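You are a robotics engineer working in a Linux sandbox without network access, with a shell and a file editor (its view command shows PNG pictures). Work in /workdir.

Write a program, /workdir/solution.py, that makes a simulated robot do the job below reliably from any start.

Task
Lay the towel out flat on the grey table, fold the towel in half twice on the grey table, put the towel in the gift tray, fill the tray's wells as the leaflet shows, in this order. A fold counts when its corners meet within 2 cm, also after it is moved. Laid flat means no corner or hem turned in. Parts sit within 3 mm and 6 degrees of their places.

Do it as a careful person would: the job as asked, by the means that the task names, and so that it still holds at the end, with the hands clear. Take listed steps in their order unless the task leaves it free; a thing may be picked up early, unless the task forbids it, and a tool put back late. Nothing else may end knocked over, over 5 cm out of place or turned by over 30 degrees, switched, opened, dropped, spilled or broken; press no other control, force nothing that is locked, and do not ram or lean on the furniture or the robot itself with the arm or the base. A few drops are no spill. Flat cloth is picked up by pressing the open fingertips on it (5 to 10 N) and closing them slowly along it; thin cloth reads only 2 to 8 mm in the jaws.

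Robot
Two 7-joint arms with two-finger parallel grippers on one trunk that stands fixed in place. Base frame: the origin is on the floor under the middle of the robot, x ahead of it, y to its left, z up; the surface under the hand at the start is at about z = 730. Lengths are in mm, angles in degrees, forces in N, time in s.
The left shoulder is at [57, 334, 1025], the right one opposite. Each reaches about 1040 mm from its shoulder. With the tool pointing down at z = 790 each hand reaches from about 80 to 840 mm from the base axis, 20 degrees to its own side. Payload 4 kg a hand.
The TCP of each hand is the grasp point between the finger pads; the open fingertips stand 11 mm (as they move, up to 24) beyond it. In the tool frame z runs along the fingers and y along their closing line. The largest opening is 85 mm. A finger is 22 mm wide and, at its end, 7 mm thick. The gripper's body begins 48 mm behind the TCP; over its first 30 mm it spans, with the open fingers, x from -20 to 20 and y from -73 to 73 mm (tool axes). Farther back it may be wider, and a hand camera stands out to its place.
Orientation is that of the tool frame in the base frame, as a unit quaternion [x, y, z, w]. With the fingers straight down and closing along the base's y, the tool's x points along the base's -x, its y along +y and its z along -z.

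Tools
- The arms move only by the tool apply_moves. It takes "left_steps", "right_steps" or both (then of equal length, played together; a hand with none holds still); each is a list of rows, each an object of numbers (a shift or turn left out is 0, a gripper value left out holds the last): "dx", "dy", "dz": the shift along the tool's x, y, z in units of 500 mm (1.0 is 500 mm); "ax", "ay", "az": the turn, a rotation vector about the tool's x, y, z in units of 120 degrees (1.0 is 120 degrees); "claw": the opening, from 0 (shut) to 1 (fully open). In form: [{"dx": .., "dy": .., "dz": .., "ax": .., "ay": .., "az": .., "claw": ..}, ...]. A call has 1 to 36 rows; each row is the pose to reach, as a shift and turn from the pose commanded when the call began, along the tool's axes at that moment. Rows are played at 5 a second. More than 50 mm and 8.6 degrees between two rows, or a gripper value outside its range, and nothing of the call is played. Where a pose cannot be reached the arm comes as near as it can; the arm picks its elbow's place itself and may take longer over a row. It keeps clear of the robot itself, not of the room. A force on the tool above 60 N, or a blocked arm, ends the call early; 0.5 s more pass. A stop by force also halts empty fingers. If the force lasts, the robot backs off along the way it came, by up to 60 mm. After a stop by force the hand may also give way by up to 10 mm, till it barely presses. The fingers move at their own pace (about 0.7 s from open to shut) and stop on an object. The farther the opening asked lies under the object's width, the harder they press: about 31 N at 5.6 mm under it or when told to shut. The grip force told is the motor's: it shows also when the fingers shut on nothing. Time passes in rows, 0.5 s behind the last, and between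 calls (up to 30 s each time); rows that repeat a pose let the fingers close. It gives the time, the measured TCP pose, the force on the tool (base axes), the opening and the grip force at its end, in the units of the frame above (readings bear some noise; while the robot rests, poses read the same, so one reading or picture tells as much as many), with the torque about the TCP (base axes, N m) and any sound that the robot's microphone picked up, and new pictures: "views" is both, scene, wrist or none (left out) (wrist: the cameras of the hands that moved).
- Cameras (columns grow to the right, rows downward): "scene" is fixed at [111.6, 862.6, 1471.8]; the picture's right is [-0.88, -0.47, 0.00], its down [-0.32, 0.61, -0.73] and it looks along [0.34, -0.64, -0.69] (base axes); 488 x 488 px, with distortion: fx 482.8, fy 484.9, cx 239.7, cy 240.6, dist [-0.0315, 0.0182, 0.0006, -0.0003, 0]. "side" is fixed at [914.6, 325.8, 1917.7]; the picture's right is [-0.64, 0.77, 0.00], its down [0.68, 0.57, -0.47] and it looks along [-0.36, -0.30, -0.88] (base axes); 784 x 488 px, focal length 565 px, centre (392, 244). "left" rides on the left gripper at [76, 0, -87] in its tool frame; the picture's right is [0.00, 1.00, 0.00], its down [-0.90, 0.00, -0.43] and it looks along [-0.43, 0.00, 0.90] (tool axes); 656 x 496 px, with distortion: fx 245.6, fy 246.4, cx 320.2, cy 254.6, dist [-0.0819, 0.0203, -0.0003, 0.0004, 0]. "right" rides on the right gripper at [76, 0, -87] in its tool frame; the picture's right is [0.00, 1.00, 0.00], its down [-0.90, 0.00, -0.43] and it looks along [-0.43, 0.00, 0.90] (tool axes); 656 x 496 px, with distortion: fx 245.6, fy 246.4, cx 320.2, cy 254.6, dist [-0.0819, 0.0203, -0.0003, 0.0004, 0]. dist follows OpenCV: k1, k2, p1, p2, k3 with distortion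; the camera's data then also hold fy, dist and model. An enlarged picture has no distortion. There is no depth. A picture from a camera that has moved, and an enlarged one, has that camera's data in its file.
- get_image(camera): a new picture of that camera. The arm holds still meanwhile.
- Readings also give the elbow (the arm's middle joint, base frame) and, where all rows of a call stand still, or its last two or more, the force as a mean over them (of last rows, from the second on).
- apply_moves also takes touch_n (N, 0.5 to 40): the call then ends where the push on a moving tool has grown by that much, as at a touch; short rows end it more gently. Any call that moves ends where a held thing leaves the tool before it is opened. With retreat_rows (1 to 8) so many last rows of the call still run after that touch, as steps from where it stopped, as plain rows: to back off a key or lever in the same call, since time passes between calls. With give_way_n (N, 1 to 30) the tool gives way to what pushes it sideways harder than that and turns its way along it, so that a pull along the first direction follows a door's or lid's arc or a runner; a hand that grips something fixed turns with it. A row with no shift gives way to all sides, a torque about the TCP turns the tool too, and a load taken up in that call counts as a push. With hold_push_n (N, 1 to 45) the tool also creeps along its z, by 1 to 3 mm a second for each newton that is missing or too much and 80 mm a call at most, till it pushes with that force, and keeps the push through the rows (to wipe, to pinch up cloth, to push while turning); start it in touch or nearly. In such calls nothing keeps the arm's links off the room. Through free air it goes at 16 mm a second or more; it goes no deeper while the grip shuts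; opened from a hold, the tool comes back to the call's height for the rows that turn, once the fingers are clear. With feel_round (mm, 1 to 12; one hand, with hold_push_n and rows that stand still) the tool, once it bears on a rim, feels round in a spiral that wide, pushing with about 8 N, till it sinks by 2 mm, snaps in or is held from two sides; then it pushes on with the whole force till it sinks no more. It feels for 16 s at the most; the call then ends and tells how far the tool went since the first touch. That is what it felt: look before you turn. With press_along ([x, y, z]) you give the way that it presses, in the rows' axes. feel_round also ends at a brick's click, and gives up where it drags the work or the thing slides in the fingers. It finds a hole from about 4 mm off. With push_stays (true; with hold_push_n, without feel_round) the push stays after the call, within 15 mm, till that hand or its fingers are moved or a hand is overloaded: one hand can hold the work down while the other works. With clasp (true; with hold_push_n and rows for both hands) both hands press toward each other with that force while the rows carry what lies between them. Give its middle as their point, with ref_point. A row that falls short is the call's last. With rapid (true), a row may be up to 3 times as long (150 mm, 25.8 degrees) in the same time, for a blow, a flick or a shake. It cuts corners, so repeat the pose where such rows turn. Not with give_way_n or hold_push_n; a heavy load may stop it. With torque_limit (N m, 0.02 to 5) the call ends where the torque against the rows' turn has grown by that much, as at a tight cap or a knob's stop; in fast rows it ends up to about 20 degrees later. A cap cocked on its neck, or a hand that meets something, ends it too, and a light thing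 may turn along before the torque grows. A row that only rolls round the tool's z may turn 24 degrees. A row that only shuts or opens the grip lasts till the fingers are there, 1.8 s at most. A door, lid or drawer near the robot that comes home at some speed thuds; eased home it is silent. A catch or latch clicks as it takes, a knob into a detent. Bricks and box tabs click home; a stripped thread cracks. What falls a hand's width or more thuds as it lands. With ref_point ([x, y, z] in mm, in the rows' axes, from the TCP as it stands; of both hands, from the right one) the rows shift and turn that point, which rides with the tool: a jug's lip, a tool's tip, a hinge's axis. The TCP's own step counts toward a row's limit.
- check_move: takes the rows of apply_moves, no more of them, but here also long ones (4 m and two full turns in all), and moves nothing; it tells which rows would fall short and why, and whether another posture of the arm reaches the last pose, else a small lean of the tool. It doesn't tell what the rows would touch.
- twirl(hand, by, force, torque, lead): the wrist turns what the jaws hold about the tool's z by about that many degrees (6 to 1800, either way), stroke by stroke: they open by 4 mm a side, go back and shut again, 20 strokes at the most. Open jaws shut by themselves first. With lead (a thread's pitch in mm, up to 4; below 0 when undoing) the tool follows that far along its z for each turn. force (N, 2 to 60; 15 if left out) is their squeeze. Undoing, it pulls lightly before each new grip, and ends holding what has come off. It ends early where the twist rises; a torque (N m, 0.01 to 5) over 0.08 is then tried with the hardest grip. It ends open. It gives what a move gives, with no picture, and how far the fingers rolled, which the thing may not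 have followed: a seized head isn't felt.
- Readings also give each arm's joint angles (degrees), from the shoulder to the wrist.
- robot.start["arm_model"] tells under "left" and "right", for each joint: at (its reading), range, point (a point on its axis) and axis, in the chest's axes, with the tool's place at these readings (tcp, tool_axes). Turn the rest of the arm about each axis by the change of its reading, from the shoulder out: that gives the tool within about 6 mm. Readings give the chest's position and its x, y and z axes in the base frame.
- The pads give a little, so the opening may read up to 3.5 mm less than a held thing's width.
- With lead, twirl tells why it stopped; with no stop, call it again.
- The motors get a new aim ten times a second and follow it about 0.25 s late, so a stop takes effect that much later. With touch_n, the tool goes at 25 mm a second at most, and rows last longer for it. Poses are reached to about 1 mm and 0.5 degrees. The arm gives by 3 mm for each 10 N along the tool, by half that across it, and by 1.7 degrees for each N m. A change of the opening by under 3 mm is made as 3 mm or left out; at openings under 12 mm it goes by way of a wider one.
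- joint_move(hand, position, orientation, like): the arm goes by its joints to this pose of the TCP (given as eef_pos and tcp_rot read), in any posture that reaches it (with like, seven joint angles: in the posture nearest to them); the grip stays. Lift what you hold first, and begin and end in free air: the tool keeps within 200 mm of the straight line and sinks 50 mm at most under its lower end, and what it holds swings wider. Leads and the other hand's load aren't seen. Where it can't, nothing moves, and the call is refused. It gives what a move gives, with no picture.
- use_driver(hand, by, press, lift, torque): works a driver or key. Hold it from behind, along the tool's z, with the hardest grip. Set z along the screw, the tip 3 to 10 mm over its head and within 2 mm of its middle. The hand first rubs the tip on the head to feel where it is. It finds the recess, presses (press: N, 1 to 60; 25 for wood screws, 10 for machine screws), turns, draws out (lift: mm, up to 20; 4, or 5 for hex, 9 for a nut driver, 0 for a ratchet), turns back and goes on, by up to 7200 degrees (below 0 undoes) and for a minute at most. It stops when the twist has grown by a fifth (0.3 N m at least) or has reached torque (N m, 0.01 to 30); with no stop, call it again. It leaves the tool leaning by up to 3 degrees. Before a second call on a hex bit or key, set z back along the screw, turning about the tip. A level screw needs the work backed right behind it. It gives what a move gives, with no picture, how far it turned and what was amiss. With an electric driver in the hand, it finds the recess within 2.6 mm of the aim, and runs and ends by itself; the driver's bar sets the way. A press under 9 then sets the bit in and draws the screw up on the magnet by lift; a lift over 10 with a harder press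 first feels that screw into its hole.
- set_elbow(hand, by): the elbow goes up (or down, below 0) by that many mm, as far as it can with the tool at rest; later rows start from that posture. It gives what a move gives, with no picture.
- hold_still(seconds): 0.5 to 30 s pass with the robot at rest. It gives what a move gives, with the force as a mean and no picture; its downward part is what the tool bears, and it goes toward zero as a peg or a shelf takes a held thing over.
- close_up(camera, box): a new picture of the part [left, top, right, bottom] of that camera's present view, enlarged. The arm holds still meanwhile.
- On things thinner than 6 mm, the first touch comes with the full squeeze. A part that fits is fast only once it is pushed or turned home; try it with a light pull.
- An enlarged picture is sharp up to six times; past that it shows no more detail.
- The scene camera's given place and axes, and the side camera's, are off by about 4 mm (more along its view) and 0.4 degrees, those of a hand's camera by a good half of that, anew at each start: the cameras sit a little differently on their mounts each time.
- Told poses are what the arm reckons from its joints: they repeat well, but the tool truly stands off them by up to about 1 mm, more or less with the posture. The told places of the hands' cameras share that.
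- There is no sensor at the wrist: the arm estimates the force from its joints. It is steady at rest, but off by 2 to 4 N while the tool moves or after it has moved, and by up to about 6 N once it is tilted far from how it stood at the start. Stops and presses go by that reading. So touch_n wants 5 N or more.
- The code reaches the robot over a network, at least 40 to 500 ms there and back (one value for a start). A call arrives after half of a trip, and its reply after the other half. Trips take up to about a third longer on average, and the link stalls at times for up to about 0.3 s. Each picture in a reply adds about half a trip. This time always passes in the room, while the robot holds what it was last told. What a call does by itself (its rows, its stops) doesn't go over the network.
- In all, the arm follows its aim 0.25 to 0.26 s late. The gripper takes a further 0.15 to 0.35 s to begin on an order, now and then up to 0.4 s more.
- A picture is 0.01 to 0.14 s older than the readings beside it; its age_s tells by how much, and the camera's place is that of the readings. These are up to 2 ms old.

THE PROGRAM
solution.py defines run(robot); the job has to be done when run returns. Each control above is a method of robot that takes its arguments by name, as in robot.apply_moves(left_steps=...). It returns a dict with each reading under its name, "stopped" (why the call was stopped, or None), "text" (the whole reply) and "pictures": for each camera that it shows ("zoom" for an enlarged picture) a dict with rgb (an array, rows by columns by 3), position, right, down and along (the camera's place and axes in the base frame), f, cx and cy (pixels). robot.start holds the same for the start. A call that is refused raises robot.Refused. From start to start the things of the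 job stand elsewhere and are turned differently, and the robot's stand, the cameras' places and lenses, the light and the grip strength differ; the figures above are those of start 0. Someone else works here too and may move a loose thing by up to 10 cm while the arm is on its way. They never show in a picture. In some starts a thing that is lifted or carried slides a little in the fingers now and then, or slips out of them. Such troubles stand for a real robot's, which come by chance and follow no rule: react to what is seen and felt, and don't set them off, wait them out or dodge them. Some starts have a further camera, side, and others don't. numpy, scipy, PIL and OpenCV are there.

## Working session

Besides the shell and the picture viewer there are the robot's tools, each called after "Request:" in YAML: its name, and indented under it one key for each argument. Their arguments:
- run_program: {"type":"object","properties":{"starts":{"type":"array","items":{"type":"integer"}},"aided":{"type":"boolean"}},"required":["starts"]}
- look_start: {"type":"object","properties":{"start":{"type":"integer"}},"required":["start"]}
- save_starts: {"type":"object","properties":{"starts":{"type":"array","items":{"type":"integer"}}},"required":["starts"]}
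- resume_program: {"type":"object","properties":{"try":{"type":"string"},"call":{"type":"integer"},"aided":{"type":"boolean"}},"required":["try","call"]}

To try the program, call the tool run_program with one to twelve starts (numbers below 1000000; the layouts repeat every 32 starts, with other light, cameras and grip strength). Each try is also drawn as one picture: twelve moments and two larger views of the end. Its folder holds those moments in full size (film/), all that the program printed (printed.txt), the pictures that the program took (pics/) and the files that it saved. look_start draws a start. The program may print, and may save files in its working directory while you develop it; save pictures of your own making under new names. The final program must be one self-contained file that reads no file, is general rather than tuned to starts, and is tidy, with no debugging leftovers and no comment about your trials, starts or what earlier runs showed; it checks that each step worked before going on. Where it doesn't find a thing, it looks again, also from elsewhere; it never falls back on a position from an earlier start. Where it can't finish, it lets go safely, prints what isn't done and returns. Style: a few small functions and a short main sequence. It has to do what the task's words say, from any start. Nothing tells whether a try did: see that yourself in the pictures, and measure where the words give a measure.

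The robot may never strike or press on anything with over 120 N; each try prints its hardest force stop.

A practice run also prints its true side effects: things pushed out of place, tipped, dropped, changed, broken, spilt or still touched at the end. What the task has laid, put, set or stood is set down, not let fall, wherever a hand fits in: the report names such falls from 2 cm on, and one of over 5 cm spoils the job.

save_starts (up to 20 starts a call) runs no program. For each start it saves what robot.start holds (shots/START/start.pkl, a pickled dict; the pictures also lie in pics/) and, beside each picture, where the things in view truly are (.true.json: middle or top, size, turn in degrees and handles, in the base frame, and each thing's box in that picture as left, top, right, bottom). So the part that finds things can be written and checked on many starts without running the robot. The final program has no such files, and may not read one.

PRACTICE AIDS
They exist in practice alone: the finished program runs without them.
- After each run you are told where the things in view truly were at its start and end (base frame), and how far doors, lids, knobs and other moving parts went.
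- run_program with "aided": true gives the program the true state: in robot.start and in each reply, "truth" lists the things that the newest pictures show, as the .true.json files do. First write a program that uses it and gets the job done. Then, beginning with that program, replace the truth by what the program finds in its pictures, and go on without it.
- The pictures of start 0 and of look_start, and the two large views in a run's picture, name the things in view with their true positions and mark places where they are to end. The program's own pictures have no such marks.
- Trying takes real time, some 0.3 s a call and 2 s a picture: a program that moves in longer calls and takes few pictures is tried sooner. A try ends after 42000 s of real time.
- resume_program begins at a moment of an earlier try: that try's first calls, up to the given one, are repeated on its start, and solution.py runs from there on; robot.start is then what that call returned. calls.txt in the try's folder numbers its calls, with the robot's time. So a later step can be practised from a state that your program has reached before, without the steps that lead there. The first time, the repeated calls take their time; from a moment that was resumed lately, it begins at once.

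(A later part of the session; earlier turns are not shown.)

```bash
cd /workdir && cp solution.py dev/clean_171.py && cp -r src dev/src_171 && cat src/e_parts.py src/f_main.py
```

```text
# ---------------------------------------------------------------- handling the parts

HOLD = 17                    # how much of a part's top the fingers take for a well
CLEAR_OF_TRUNK = 260         # a raised hand keeps at least this far ahead


def is_loose(site, part):
    """Whether a part is on the free table, not in the tray, on the leaflet or past an edge."""
    x, y = part.xy
    return x > site.near and site.right < y < site.left and (x < site.far or y > site.right + 340)


def look_at_thread(hands, spool):
    """Looks at a spool from one side after another till the colour of its thread is seen."""
    low, high = spool.xy - 60, spool.xy + 60
    for aside in 170 * heading(np.array([180, 90, -90, 45, -45, 0])).T - 60 * X:
        if not spool.threads and (spool.xy + aside)[0] > CLEAR_OF_TRUNK:
            cam = hands.look("left" if spool.xy[1] > -150 else "right", low, high, 400, aside=aside)
            spool.threads = sum((p.threads for p in spools_in(cam, low, high) if length(p.xy - spool.xy) < 20), [])


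def survey(hands, site, wanted, fallen=()):
    """The loose parts on the table, looked for from more places till the wanted ones are there."""
    seen = []
    for y in site.right + np.array([470, 160, 340]):
        for x in site.near + np.array([160, 440]):
            low, high = np.array([x - 185, y - 200]), np.array([x + 185, min(site.left + 15, y + 260)])
            cam = hands.look("left" if y > -150 else "right", low, high, 400)
            seen = merged(seen + [part for part in parts_in(cam, low, high, fallen) if is_loose(site, part)])
        parts = likeliest(seen, wanted)
        if len(parts) == len(wanted) and max(part.doubt for part in parts) < 1.5:
            break
    spools = [part for part in parts if part.kind == "spool"]
    for spool in spools:
        look_at_thread(hands, spool)
    name_spools(spools, [name for name in wanted if name in SPOOLS])
    return parts


def grip_pose(hand, part, others):
    """The grip from above that keeps the fingers farthest from other parts."""
    easy = easy_yaw(hand, part.xy)
    if part.kind == "spool" and part.stands:
        yaws = easy + np.arange(-90, 90, 15)
    else:
        turns = (0, 90) if part.size[0] == part.size[1] else (90 * (part.size[0] < part.size[1]),)
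        yaws = [nearest(part.turn + turn, easy, 180) for turn in turns]

    def placed(yaw):
        return in_reach(hand, pose(part.xy, TABLE + max(7, part.size[2] - 28), yaw), heading(yaw))

    def merit(yaw):
        fingers = [part.xy + side * 28 * heading(yaw + 90) for side in (1, -1)]
        room = min([60] + [length(other.xy - f) - max(other.size[:2]) / 2 for other in others for f in fingers])
        return min(room, 30) - abs(yaw - easy) / 20 - length(placed(yaw)[4:]) / 2

    return placed(max(yaws, key=merit))


def look_again(hands, hand, part, above):
    """Looks at a part from a pose above it and follows it if it has moved; returns whether it is there."""
    other_views = [pose((0, 0), 60, 0), pose((0, 0), 20, 40)]
    view = 0
    for _ in range(6):
        hands.travel({hand: above(part) + view}, claw=85)
        low, high = part.xy - 70, part.xy + 70
        seen = parts_in(hands.zoom(hand, low, high, TABLE + 25), low, high, () if part.stands else [part.name])
        seen = min((p for p in seen if p.kind == part.kind), key=lambda p: length(p.xy - part.xy), default=None)
        if seen is None or length(seen.xy - part.xy) > 30:
            if not other_views:
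                return False
            view = other_views.pop()
            continue
        moved = length(seen.xy - part.xy)
        part.xy, part.turn, part.size = seen.xy, seen.turn, seen.size
        if moved < 12:
            return True
    return False


def grasp(hands, hand, goal, width):
    """Comes down over a part and grips it; returns whether the fingers hold something that wide."""
    hands.move({hand: [shifted(goal, z=55), shifted(goal, z=36)]}, claw=width + 22)
    if not hands.move({hand: goal}, step=12):
        hands.grip([hand], width - 8)
        if abs(hands.width(hand) - width + 1) < 4:
            return True
    let_go(hands, [hand], width + 22)
    return False


def route(hands, part, others, goal):
    """A bend that keeps a part's way to a place clear of the leaflet, and how high it has to be lifted on that way."""
    nearer, farther = sorted((part.xy, goal), key=lambda xy: xy[0])
    bend = np.array([np.clip(hands.free_to - 70, nearer[0], farther[0]), farther[1]])
    way = np.vstack([np.linspace(nearer, bend, 40), np.linspace(bend, farther, 20)])
    return bend, 55 if any(length(way - other.xy).min() < 42 + max(other.size[:2]) / 1.5 for other in others) else 10


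def carry(hands, hand, part, others, xy, turn=None):
    """Stands a part somewhere else on the table."""
    if not look_again(hands, hand, part, lambda p: shifted(grip_pose(hand, p, others), z=90)):
        return False
    grip, width = grip_pose(hand, part, others), min(part.size[:2])
    if not grasp(hands, hand, grip, width):
        return False
    yaw = grip[3] + bearing(xy - SHOULDER[hand][:2]) - bearing(part.xy - SHOULDER[hand][:2])
    if turn is not None and not (part.kind == "spool" and part.stands):
        yaw = nearest(grip[3] + turn - part.turn, easy_yaw(hand, xy), 180)
    goal = pose(xy, grip[2], yaw, turning(yaw - grip[3]) @ grip[4:])
    bend, up = route(hands, part, others, xy)
    share = length(bend - part.xy) / max(1, length(bend - part.xy) + length(bend - xy))
    between = np.append(bend, (grip + share * (goal - grip))[2:])
    path = [shifted(p, z=z) for p, z in ((grip, 10), (grip, up), (between, up), (goal, up), (goal, 6), (goal, .5))]
    stopped = hands.move({hand: path}, step=30, wait=1)
    let_go(hands, [hand], width + 20)
    part.xy, part.turn = xy, part.turn + yaw - grip[3]
    return not stopped


def stand_up(hands, part):
    """Grips a part that lies along y with the left hand leaning far over, and swings it upright."""
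    if not look_again(hands, "left", part, lambda p: in_reach("left", pose(p.xy, TABLE + 120, 90))) or part.stands:
        return
    yaw, width = nearest(part.turn, 90, 180), part.size[1]
    if abs(yaw - 90) > 35:
        return
    grip = pose(part.xy - 5 * heading(yaw), TABLE + part.size[2] / 2, yaw, -58 * heading(yaw))
    upright = pose(part.xy, TABLE + SIZE[part.kind][2] / 2 - 6, yaw, 32 * heading(yaw))
    hands.travel({"left": shifted(grip, z=70)})
    if grasp(hands, "left", grip, width):
        if not hands.move({"left": [shifted(grip, z=22), shifted(upright, z=14)]}, wait=1):
            hands.move({"left": shifted(upright, z=-8)}, step=2, touch_n=5)
        hands.grip(["left"], width + 24)
        hands.lift(["left"], 90, step=25)


def in_the_way(site, xy):
    return xy[1] < site.right + 560 and xy[0] < site.far + 70


def stand_aside(hands, site, part, parts):
    """Carries a part to the roomiest place nearby that the towel does not need."""
    others = [p for p in parts if p is not part]
    places = map(np.array, itertools.product(np.arange(site.near + 50, site.near + 560, 15),
                                             np.arange(site.right + 470, site.left - 45, 15)))
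    places = [xy for xy in places if not in_the_way(site, xy - 20) and 290 < length(xy - SHOULDER["left"][:2]) < 700]
    xy = max(places, key=lambda xy: min([80] + [length(xy - p.xy) for p in others]) - length(xy - part.xy) / 30)
    return carry(hands, "left", part, others, xy)


def clear_room(hands, site):
    """Stands the parts aside that are where the towel is to lie."""
    parts, fallen = survey(hands, site, NAMES), set()
    for _ in range(12):
        part = next((p for p in parts if in_the_way(site, p.xy)), None)
        if part is None:
            return
        if not stand_aside(hands, site, part, parts):
            fallen.add(part.name)
            parts = survey(hands, site, NAMES, fallen)
    raise Failed("no room could be made for the towel")


# ---------------------------------------------------------------- filling the wells

def well_in_view(hands, site, k):
    """Where the right hand's camera sees a well, and how clearly."""
    xy = site.well(k)
    cam = hands.zoom("right", xy - 45, xy + 45, RIM)
    tray, contrast = fit_wells(cam, site.tray, [k])
    return xy + tray[:2] - site.tray[:2], contrast


def measure_well(hands, site, k):
    """Fixes the tray's place by a well, seen from straight above with the hand turned both ways."""
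    views = []
    for yaw in (-90, -270):
        hands.travel({"right": in_reach("right", pose(site.well(k), RIM + 75, yaw))}, claw=85)
        views.append(well_in_view(hands, site, k))
    (first, second), contrasts = zip(*views)
    site.tray[:2] += (first + second) / 2 - site.well(k)
    return min(contrasts) > .3 and length(first - second) < 12


def take_centred(hands, part, lean):
    """Grips a part's top with the right hand, first crosswise so that it stands in the middle of the fingers."""
    found = look_again(hands, "right", part, lambda p: in_reach("right", pose(p.xy, TABLE + 120, -180)))
    if not (found and part.stands):
        return False
    turn = 0 if part.kind == "spool" else part.turn + 90 * (part.size[0] < part.size[1])
    yaw, height = nearest(turn, -180, 180 if part.kind == "soap" else 90), TABLE + part.size[2] - HOLD
    if not grasp(hands, "right", pose(part.xy, height, yaw + 90), max(part.size[:2])):
        return False
    hands.grip(["right"], 85)
    hands.move({"right": pose(part.xy, height, yaw, lean)})
    hands.grip(["right"], min(part.size[:2]) - 8)
    return abs(hands.width("right") - min(part.size[:2]) + 1) < 4


def peck_in(hands, seat):
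    """Lowers the held part at places round a well's middle till it sinks in; sliding on the rim would tip it."""
    width = hands.width("right")
    rings = [radius * heading(angle) for radius, step in ((.9, 60), (1.8, 30)) for angle in range(0, 360, step)]
    for offset in [0 * X] + rings:
        raised = shifted(hands.aim["right"], z=2.5)
        aside = shifted(seat, offset, raised[2] - seat[2])
        hands.move({"right": [raised, aside, aside, shifted(seat, offset, -5)]}, step=2, touch_n=5)
        if abs(hands.width("right") - width) > 3:
            return False
        if hands.measured("right", -180)[2] < seat[2] + 12:
            return True
    return False


def insert(hands, site, k, seat):
    """Carries the held part low over the tray and puts it in a well; returns whether it went in."""
    start, over = hands.aim["right"], shifted(seat, z=RIM - WELL_FLOOR + 13)
    edge = pose((start[0], min(start[1], site.right + 45)), start[2] + 12, seat[3], seat[4:])
    beside = shifted(over, turning(site.tray[2]) @ (-15, 55))
    if hands.move({"right": [shifted(start, z=12), edge, shifted(edge, z=31), beside]}, step=25):
        return False
    if length(well_in_view(hands, site, k)[0] - seat[:2]) > 7:
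        return False
    return not hands.move({"right": [shifted(over, 45 * Y), over]}, step=15, wait=1) and peck_in(hands, seat)


def is_seated(hands, seat):
    """Feels for the top of a part in its well with the shut fingers, which also presses it home."""
    top = shifted(seat, z=HOLD)
    hands.move({"right": shifted(top, z=28)}, step=25)
    hands.grip(["right"], 0)
    touched = hands.move({"right": shifted(top, z=-6)}, step=3, touch_n=6)
    height = hands.measured("right", -180)[2] - top[2]
    hands.move({"right": shifted(top, z=55)}, step=25)
    return touched and abs(height) < 3


def put_back(hands, part):
    """Stands a part that the right hand still holds where it was taken."""
    if hands.width("right") > min(part.size[:2]) - 5:
        here = hands.aim["right"]
        home = pose(part.xy, TABLE + part.size[2] - HOLD, here[3], here[4:])
        way = [shifted(here, z=home[2] + 62 - here[2]), shifted(home, z=62), shifted(home, z=16)]
        hands.move({"right": way}, step=30)
        hands.move({"right": shifted(home, z=-4)}, step=3, touch_n=5)
    let_go(hands, ["right"], min(part.size[:2]) + 20)


def fallen_in_tray(hands, site, k):
    """The part meant for a well if it has fallen into or onto the tray, seen last from right above it."""
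    part, middle, kind = None, site.tray[:2], kind_of(NAMES[k])
    for height in (400, 330):
        low, high = middle - 200, middle + 200
        parts = [p for p in parts_in(hands.look("right", low, high, height), low, high, [NAMES[k]])
                 if p.kind == kind and (abs(site.from_tray(p.xy)) < TRAY / 2 + 10).all()
                 and all(length(p.xy - site.well(j)) > 18 for j in range(k))]
        if not parts:
            break
        part, middle = parts[0], parts[0].xy
    return part


def fish_out(hands, site, part):
    """Takes a part out of the tray, with the fingers clear of the walls, and sets it down at the relay."""
    inside = site.from_tray(part.xy)
    on_strip, round_top = inside[1] < WELL_ROW + 25, part.kind == "spool" and part.stands

    def merit(way):
        fingers = inside + np.outer((1, -1), (way[1] / 2 + 16) * heading(way[0] + 90 - site.tray[2]))
        room = abs(fingers[:, 1] - WELL_ROW).min() - 25 if on_strip else ((135, 111) - abs(fingers - BED)).min() - 5
        return min(room, 0) - way[1] / 9

    turn = site.tray[2] if round_top else part.turn
    yaw, width = max((turn, part.size[1]), (turn + 90, part.size[0]), key=merit)
    yaw = nearest(yaw, easy_yaw("right", part.xy), 180)
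    grip = in_reach("right", pose(part.xy, RIM + 5 if on_strip else TRAY_FLOOR + 14, yaw), heading(yaw))
    hands.travel({"right": shifted(grip, z=55), **hands.out_of_way("right", site.relay()[1])}, claw=width + 20)
    hands.move({"right": grip}, step=5, touch_n=6)
    hands.grip(["right"], 18)
    if hands.width("right") > 22:
        high, down = RIM + 60 - grip[2], pose(site.relay(), grip[2], yaw, grip[4:])
        if not hands.move({"right": [shifted(grip, z=high), shifted(down, z=high), shifted(down, z=10)]}, step=25):
            hands.move({"right": shifted(down, z=TABLE + 2 - grip[2])}, step=3, touch_n=5)
    let_go(hands, ["right"], width + 20)


def in_lane(site, xy):
    """Whether a place is at the relay or on the low way from there to the tray."""
    x, y = site.relay()
    return length(xy - (x, min(y, xy[1]))) < 85


def to_relay(hands, site, name, parts):
    """Brings a part of this name to the relay, upright; returns it, or None where the table needs a new look."""
    relay = site.relay()
    part = min((p for p in parts if p.name == name), default=None,
               key=lambda p: (not in_lane(site, p.xy), length(p.xy - relay)))
    others = [p for p in parts if p is not part]
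    if part is None or not all(stand_aside(hands, site, p, parts) for p in others if in_lane(site, p.xy)):
        return None
    turn = site.tray[2] if part.stands else 90
    if length(part.xy - relay) > 25 or not part.stands and abs(nearest(turn - part.turn, 0, 180)) > 25:
        hand = "left" if length(part.xy - SHOULDER["left"][:2]) < 700 or part.xy[1] > 0 else "right"
        wall = Part("tray", np.array([part.xy[0], site.right - 15]), 0, (30, 30, 30))
        if not carry(hands, hand, part, others + [wall], relay, turn):
            return None
    return part if part.stands else stand_up(hands, part)


def fill_well(hands, site, k, part):
    if not measure_well(hands, site, k):
        return False
    yaw = site.tray[2] - 180
    seat = in_reach("right", pose(site.well(k), WELL_FLOOR + part.size[2] - HOLD, yaw), heading(yaw))
    if not (take_centred(hands, part, seat[4:]) and insert(hands, site, k, seat)):
        put_back(hands, part)
        return False
    hands.grip(["right"], min(part.size) + 10)
    if is_seated(hands, seat):
        return True
    fish_out(hands, site, Part(part.kind, site.well(k), site.tray[2], SIZE[part.kind]))
    return False


def fill_wells(hands, site):
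    parts = survey(hands, site, NAMES)
    for k, name in enumerate(NAMES):
        for _ in range(16):
            part = to_relay(hands, site, name, parts)
            if part and fill_well(hands, site, k, part):
                parts.remove(part)
                break
            if part:
                site.measure_tray(hands, k)
            fallen = fallen_in_tray(hands, site, k)
            if fallen:
                fish_out(hands, site, fallen)
            parts = survey(hands, site, NAMES[k:], [name])
        else:
            raise Failed(f"well {k + 1} ({name}) and those after it are still empty")


# ---------------------------------------------------------------- the job

def pack_towel(hands, site):
    """Lays the towel flat, folds it twice and puts it in the tray, beginning anew where a step went wrong."""
    lay_flat(hands, site, False)
    while trouble := fold_and_pack(hands, site):
        print(f"Beginning anew at {hands.now['clock']:.0f} s: {trouble}.")
        set_down(hands, site)
        lay_flat(hands, site, True)


def hands_clear(hands):
    """Lowers what a hand still holds till it touches, lets go and lifts both hands."""
    for hand in BOTH:
        if hands.now[hand + "_gripper_force"] > 5 and hands.width(hand) > 1:
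            hands.move({hand: shifted(hands.aim[hand], z=TABLE + 10 - hands.aim[hand][2])}, step=5, touch_n=5)
            let_go(hands, [hand], hands.width(hand) + 25)
        hands.lift([hand], max(1, TABLE + 200 - hands.aim[hand][2]))


def run(robot):
    hands = Hands(robot)
    steps = {"making room": clear_room, "folding and packing the towel": pack_towel, "filling the wells": fill_wells}
    try:
        site = Site(hands)
        for name in list(steps):
            steps[name](hands, site)
            del steps[name]
        print("Done: the folded towel is in the gift tray and the six wells are filled.")
    except Exception as trouble:
        print(f"Not done: {', '.join(steps)} ({trouble}).")
    hands_clear(hands)
```

```bash
cd /workdir && cat src/a_core.py; ls runs/171_start245 runs/171_start245/pics | tail -30; tail -40 runs/171_start245/calls.txt | cut -c1-200
```

```text
"""Lays the towel out, folds it twice, puts it in the gift tray and fills the tray's wells.

Lengths are in mm and angles in degrees, in the base frame. A pose is the array
[x, y, z, yaw, lean along x, lean along y] of a hand whose fingers point down; its
place is that of the shut fingertips.
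"""
import itertools

import cv2
import numpy as np
from scipy import ndimage, optimize
from scipy.spatial.transform import Rotation

BOTH = ("left", "right")
OTHER = {"left": "right", "right": "left"}
SIDE = {"left": 1, "right": -1}
SHOULDER = {"left": np.array([57, 334, 1025]), "right": np.array([57, -334, 1025])}
REACH = (265, 722)           # from the shoulder to the wrist's middle
UPPER_ARM, FOREARM, WRIST_BEND = 420, 314, 113
TIP = 24.5                   # from the TCP to the shut fingertips
WRIST = 310 + TIP            # from the wrist's middle to the shut fingertips
CAMERA = (76, 87 + TIP)      # a hand's camera stands this far beside and behind them
FINGER = ((13, (41, 52), 100), (15, (41, 72), 62), (21, (41, 76), 45))   # half width, y span, z from the camera
ELBOW_UP = [0, 20, 0, 80, 0, 80, 0]
TABLE, LEAFLET_TOP = 730, 995
X, Y = np.array([1., 0.]), np.array([0., 1.])


class Failed(Exception):
    """A step did not work out."""


# ---------------------------------------------------------------- geometry

def unit(v):
    return np.asarray(v, float) / max(np.linalg.norm(v), 1e-9)


def length(v):
    return np.linalg.norm(v, axis=-1)


def heading(angle):
    return np.array([np.cos(np.radians(angle)), np.sin(np.radians(angle))])


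def bearing(v):
    return np.degrees(np.arctan2(v[1], v[0]))


def across(v):
    return np.array([-v[1], v[0]])


def turning(angle):
    return np.array([heading(angle), heading(angle + 90)]).T


def nearest(angle, to, period=360):
    """The angle, less whole periods, that is nearest to another."""
    return to + (angle - to + period / 2) % period - period / 2


def pose(xy, z, yaw=0., lean=(0., 0.)):
    return np.array([xy[0], xy[1], z, yaw, lean[0], lean[1]], float)


def shifted(p, xy=(0, 0), z=0):
    return p + pose(xy, z)


def leaning(lean):
    return Rotation.from_rotvec([lean[1], -lean[0], 0], degrees=True)


def axes(p):
    """The tool's x, y and z at a pose, as columns."""
    turn = leaning(p[4:]) * Rotation.from_euler("z", p[3], degrees=True)
    return turn.as_matrix() @ np.diag([-1., 1., -1.])


def reaches(hand, p):
    """Whether the arm gets to a pose with its elbow up and its wrist not bent to the limit."""
    wrist = p[:3] - WRIST * axes(p)[:, 2] - SHOULDER[hand]
    out, far = length(wrist[:2]), length(wrist)
    if out < REACH[0] or far > REACH[1]:
        return False
    slope = np.arctan2(wrist[2], out) - np.arccos((FOREARM ** 2 + far ** 2 - UPPER_ARM ** 2) / (2 * FOREARM * far))
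    return np.append(np.cos(slope) * unit(wrist[:2]), np.sin(slope)) @ axes(p)[:, 2] > np.cos(np.radians(WRIST_BEND))


def in_reach(hand, p, way=None):
    """The pose, leaning no more than the arm needs to get there (along a given way, or radially)."""
    way = unit(p[:2] - SHOULDER[hand][:2]) if way is None else way
    leans = (p + pose((0, 0), 0, 0, way * angle) for angle in sorted(range(-44, 45, 2), key=abs))
    return next((q for q in leans if reaches(hand, q)), p)


def easy_yaw(hand, xy):
    """The yaw in the middle of the wrist's range, with the camera facing away from the shoulder."""
    return bearing(np.subtract(xy[:2], SHOULDER[hand][:2])) + 180 * SIDE[hand]


def maximise(score, start, step):
    options = {"initial_simplex": np.vstack([start, start + step * np.eye(len(start))]), "xatol": .02, "maxfev": 400}
    return optimize.minimize(lambda v: -score(v), start, method="Nelder-Mead", options=options).x


# ---------------------------------------------------------------- pictures

def project(cam, points):
    """Pixels of points in a picture."""
    v = np.asarray(points, float) - cam["position"]
    depth = np.maximum(v @ cam["along"], 1)
    x, y = v @ cam["right"] / depth, v @ cam["down"] / depth
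    k1, k2 = cam.get("dist", (0, 0))[:2]
    r2 = x * x + y * y
    gain = 1 + k1 * r2 + k2 * r2 * r2
    return np.stack([cam["cx"] + cam["f"] * gain * x, cam["cy"] + cam.get("fy", cam["f"]) * gain * y], -1)


def shades(cam, image, xy, z):
    """Values of an image made from a picture, at places on a level plane."""
    pixel = project(cam, np.column_stack([xy, np.broadcast_to(z, len(xy))]))
    return ndimage.map_coordinates(image, pixel.T[::-1], order=1, mode="nearest")


def past_fingers(cam):
    """The pixels of a hand's picture that its open fingers leave free."""
    free = np.ones(cam["rgb"].shape[:2], np.uint8)
    tool = np.array([[0, -.9, -.43], [1, 0, 0], [0, -.43, .9]]) @ [cam["right"], cam["down"], cam["along"]]
    for side in (1, -1):
        finger = [(x * half - CAMERA[0], y * side, z) for half, ys, z in FINGER for x in (1, -1) for y in ys]
        cv2.fillConvexPoly(free, cv2.convexHull(project(cam, cam["position"] + finger @ tool).astype(np.int32)), 0)
    return free


class Plan:
    """A picture as seen from straight above on a level plane; columns run along x, rows along y."""

    def __init__(self, cam, low, high, z, scale=1.):
        self.cam, self.low, self.z, self.scale = cam, np.asarray(low, float), z, scale
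        x, y = np.meshgrid(*(np.arange(a, b, 1 / scale) for a, b in zip(low, high)))
        self.xy = np.dstack([x, y])
        pixel = project(cam, np.dstack([x, y, np.full_like(x, z)])).astype(np.float32)
        self.rgb = cv2.remap(cam["rgb"], pixel, None, cv2.INTER_LINEAR, borderMode=cv2.BORDER_REPLICATE)
        self.seen = cv2.remap(past_fingers(cam), pixel, None, cv2.INTER_NEAREST) > 0

    def places(self, pixels):
        return self.low + np.reshape(pixels, (-1, 2)) / self.scale

    def shows_whole(self, patch):
        return not (morph(np.pad(patch, 1), cv2.MORPH_DILATE, 2) & ~np.pad(self.seen, 1)).any()

    def at(self, image, xy):
        """Values of an image of this plan at places."""
        pixel = (np.asarray(xy) - self.low) * self.scale
        return ndimage.map_coordinates(image.astype(np.float32), [pixel[..., 1], pixel[..., 0]], order=1)


def tints(rgb, grey=None):
    """Log brightness, and the log of red and blue over green, all against the table's grey."""
    r, g, b = np.moveaxis(np.log(blurred(rgb, .8) + 6), -1, 0)
    maps = np.array([g, r - g, b - g])
    if grey is None:
        grey = (abs(maps[1]) < .3) & (abs(maps[2]) < .3) & (g > np.log(50))
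    return maps - np.median(maps[:, grey], axis=1)[:, None, None]


def blurred(image, sigma):
    return cv2.GaussianBlur(image.astype(np.float32), (0, 0), sigma)


def disc(radius):
    return cv2.getStructuringElement(cv2.MORPH_ELLIPSE, (2 * int(radius) + 1,) * 2)


def morph(image, operation, radius):
    if image.dtype == bool:
        return cv2.morphologyEx(image.astype(np.uint8), operation, disc(radius)) > 0
    return cv2.morphologyEx(image, operation, disc(radius))


def blobs(mask, least=1):
    """The connected patches of a mask, largest first."""
    count, labels, stats, _ = cv2.connectedComponentsWithStats(mask.astype(np.uint8))
    order = sorted(range(1, count), key=lambda i: -stats[i, cv2.CC_STAT_AREA])
    return [labels == i for i in order[:12] if stats[i, cv2.CC_STAT_AREA] >= least]


def outline(mask):
    found, _ = cv2.findContours(mask.astype(np.uint8), cv2.RETR_EXTERNAL, cv2.CHAIN_APPROX_NONE)
    return max(found, key=cv2.contourArea)[:, 0]


# ---------------------------------------------------------------- the robot

class Hands:
    """Moves the two hands through poses and takes pictures with their cameras."""

    def __init__(self, robot):
        self.robot, self.now = robot, robot.start
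        self.aim, self.lens = {}, {}
        self.free_to = np.inf                    # beyond this x the leaflet may stand
        for hand in BOTH:
            wrist_turn = SIDE[hand] * self.now[hand + "_joint angles"][6]
            self.aim[hand] = self.measured(hand, easy_yaw(hand, self.now[hand + "_eef_pos"]) - wrist_turn)

    def untwist(self):
        """Brings arms whose shoulders have wound backward into the usual posture."""
        for hand in BOTH:
            swing, bend = self.now[hand + "_joint angles"][:2]
            if bend < 0 or abs(swing) > 110:
                self.lift([hand], max(1, TABLE + 340 - self.aim[hand][2]))
                place = [400, float(np.clip(self.aim[hand][1] * SIDE[hand], 300, 650) * SIDE[hand]), TABLE + 380]
                try:
                    self.now = self.robot.joint_move(hand=hand, position=place, orientation=[1, 0, 0, 0], like=ELBOW_UP)
                except self.robot.Refused as refusal:
                    print(f"The {hand} arm keeps its posture: {refusal}")
                self.aim[hand] = self.measured(hand, 180 * SIDE[hand])

    def measured(self, hand, near_yaw):
        turn = Rotation.from_quat(self.now[hand + "_tcp_rot"])
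        z = turn.apply([0, 0, 1])
        lean = unit(z[:2]) * np.degrees(np.arccos(np.clip(-z[2], -1, 1)))
        yaw = bearing((leaning(lean).inv() * turn).apply([-1, 0, 0]))
        return np.array([*(self.now[hand + "_eef_pos"] + TIP * z), nearest(yaw, near_yaw), *lean])

    def width(self, hand):
        return self.now[hand + "_width"]

    def force(self, hand):
        return np.array(self.now[hand + "_contact_force"])

    def move(self, ways, step=45, claw=None, wait=0, **options):
        """Leads hands through their lists of poses in step; returns why they stopped early, or None."""
        ways = {hand: np.vstack([self.aim[hand], way]) for hand, way in ways.items()}
        rows = {hand: [] for hand in ways}
        for k in range(1, max(map(len, ways.values()), default=0)):
            legs = [way[k] - way[k - 1] for way in ways.values()]
            count = max(max(length(d[:3]) / step, length(d[3:]) / 8) for d in legs)
            for hand, way in ways.items():
                rows[hand] += list(np.linspace(way[k - 1], way[k], max(1, int(np.ceil(count))) + 1)[1:])
        rows = {hand: part + part[-1:] * wait for hand, part in rows.items()}
        for first in range(0, max(map(len, rows.values()), default=0), 36):
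            stopped = self.play({hand: part[first:first + 36] for hand, part in rows.items()}, claw, options)
            if stopped:
                return stopped

    def play(self, rows, claw, options):
        steps = {hand + "_steps": [self.row(hand, *aim) for aim in zip(part, np.broadcast_to(claw, len(part)))]
                 for hand, part in rows.items()}
        try:
            self.now = self.robot.apply_moves(**steps, **options)
        except self.robot.Refused as refusal:
            return f"refused: {refusal}"
        reached = {hand: self.measured(hand, (self.aim[hand][3] + part[-1][3]) / 2) for hand, part in rows.items()}
        off = [reached[hand] - part[-1] for hand, part in rows.items()]
        short = any(length(d[:3]) > 12 or length(d[3:]) > 4 for d in off)
        astray = self.now["stopped"] or short or "hold_push_n" in options
        self.aim.update(reached if astray else {hand: part[-1] for hand, part in rows.items()})
        return self.now["stopped"] or ("fell short" if short else None)

    def row(self, hand, p, claw):
        frame = axes(self.aim[hand])
        shift = frame.T @ (p[:3] - self.aim[hand][:3] - TIP * (axes(p) - frame)[:, 2]) / 500
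        turn = Rotation.from_matrix(frame.T @ axes(p)).as_rotvec(degrees=True) / 120
        row = dict(zip(("dx", "dy", "dz", "ax", "ay", "az"), map(float, [*shift, *turn])))
        return row if claw is None else {**row, "claw": min(1., float(claw) / 85)}

    def grip(self, which, claw):
        """Opens or shuts the fingers and waits till they stand still."""
        self.move({hand: self.aim[hand] for hand in which}, claw=claw, wait=3)
        for _ in range(3):
            before = [self.width(hand) for hand in which]
            if all(abs(width - claw) < 4 for width in before):
                return
            self.move({hand: self.aim[hand] for hand in which})
            if np.allclose(before, [self.width(hand) for hand in which], atol=.5):
                return

    def lift(self, which, by, **options):
        return self.move({hand: in_reach(hand, shifted(self.aim[hand], z=by)) for hand in which}, **options)

    def out_of_way(self, hand, y):
        """The goal, if it needs one, that takes the other hand clear of a hand at this y."""
        other = OTHER[hand]
        aside = in_reach(other, pose((380, y + 420 * SIDE[other]), TABLE + 290, 180 * SIDE[other]))
        return {other: aside} if (self.aim[other][1] - y) * SIDE[other] < 380 else {}

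    def travel(self, goals, height=TABLE + 110, claw=None):
        """Up to a safe height, over to the goals and down to them; a hand with no goal stands aside."""
        if len(goals) == 1:
            (hand, goal), = goals.items()
            goals = {**goals, **self.out_of_way(hand, goal[1])}
        ways = {}
        for hand, goal in goals.items():
            start, safe = self.aim[hand], height
            if max(start[0], goal[0]) > self.free_to and abs(goal[1] - start[1]) > 90:
                safe = max(height, LEAFLET_TOP + 20)
            ways[hand] = [in_reach(hand, shifted(end, z=max(0, safe - end[2]))) for end in (start, goal)] + [goal]
        stopped = self.move(ways, claw=claw)
        if stopped and length(self.aim["left"][:2] - self.aim["right"][:2]) < 350:
            self.part()
            return self.move({hand: way[1:] for hand, way in ways.items()}, claw=claw)
        return stopped

    def part(self):
        """Takes hands that are in each other's way up and toward their own sides."""
        self.move({hand: [shifted(self.aim[hand], by * SIDE[hand] * Y, 40) for by in (0, 90)] for hand in BOTH})

    def look(self, hand, low, high, height, z=TABLE, turn=0, aside=0):
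        """An enlarged picture of a rectangle from a camera this high above the table."""
        self.untwist()
        yaw = 180 * SIDE[hand] + turn
        xy = np.add(low, high) / 2 + (CAMERA[0] - .15 * height) * heading(yaw) + aside
        self.travel({hand: in_reach(hand, pose(xy, TABLE + height - CAMERA[1], yaw))}, claw=85)
        return self.zoom(hand, low, high, z)

    def picture(self, hand):
        cam = self.robot.get_image(camera=hand)["pictures"][hand]
        self.lens[hand] = cam, self.measured(hand, 0)
        return cam

    def zoom(self, hand, low, high, z):
        """An enlarged picture of a level rectangle."""
        if hand not in self.lens:
            self.picture(hand)
        cam, then = self.lens[hand]
        here = self.measured(hand, 0)
        corners = np.array([[x, y, z] for x in (low[0], high[0]) for y in (low[1], high[1])])
        pixels = project(cam, (corners - here[:3]) @ axes(here) @ axes(then).T + then[:3])
        size = np.array(cam["rgb"].shape[1::-1])
        half = size * min(.5, max(np.ptp(pixels, axis=0) / size) / 2)
        middle = np.clip((pixels.min(0) + pixels.max(0)) / 2, half, size - half)
        box = [int(v) for v in (*(middle - half), *(middle + half))]
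        return self.robot.close_up(camera=hand, box=box)["pictures"]["zoom"]

721_zoom.json
721_zoom.png
723_zoom.json
723_zoom.png
725_zoom.json
725_zoom.png
727_zoom.json
727_zoom.png
729_zoom.json
729_zoom.png
731_zoom.json
731_zoom.png
733_zoom.json
733_zoom.png
735_zoom.json
735_zoom.png
737_zoom.json
737_zoom.png
739_zoom.json
739_zoom.png
741_zoom.json
741_zoom.png
743_zoom.json
743_zoom.png
746_zoom.json
746_zoom.png
748_zoom.json
748_zoom.png
750_zoom.json
750_zoom.png
649 1518.1 s apply_moves
650 1518.3 s close_up
651 1523.9 s apply_moves
652 1524.1 s close_up
653 1529.1 s apply_moves
654 1529.3 s close_up
655 1534.7 s apply_moves
656 1534.9 s close_up
657 1539.8 s apply_moves
658 1540.0 s close_up
659 1544.2 s apply_moves
660 1544.4 s close_up
661 1549.3 s apply_moves
662 1549.5 s close_up
663 1554.5 s apply_moves
664 1554.7 s close_up
665 1560.3 s apply_moves
666 1560.5 s close_up
667 1565.6 s apply_moves
668 1565.8 s close_up
669 1571.1 s apply_moves
670 1571.3 s close_up
671 1576.3 s apply_moves
672 1576.5 s close_up
673 1580.8 s apply_moves
674 1581.0 s close_up
675 1586.0 s apply_moves
676 1586.2 s close_up
677 1591.3 s apply_moves
678 1591.5 s close_up
679 1597.0 s apply_moves
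680 1597.2 s close_up
681 1602.3 s apply_moves
682 1602.5 s close_up
683 1607.8 s apply_moves
684 1608.0 s close_up
685 1613.1 s apply_moves
686 1613.3 s close_up
687 1616.7 s apply_moves
688 1617.6 s apply_moves
```

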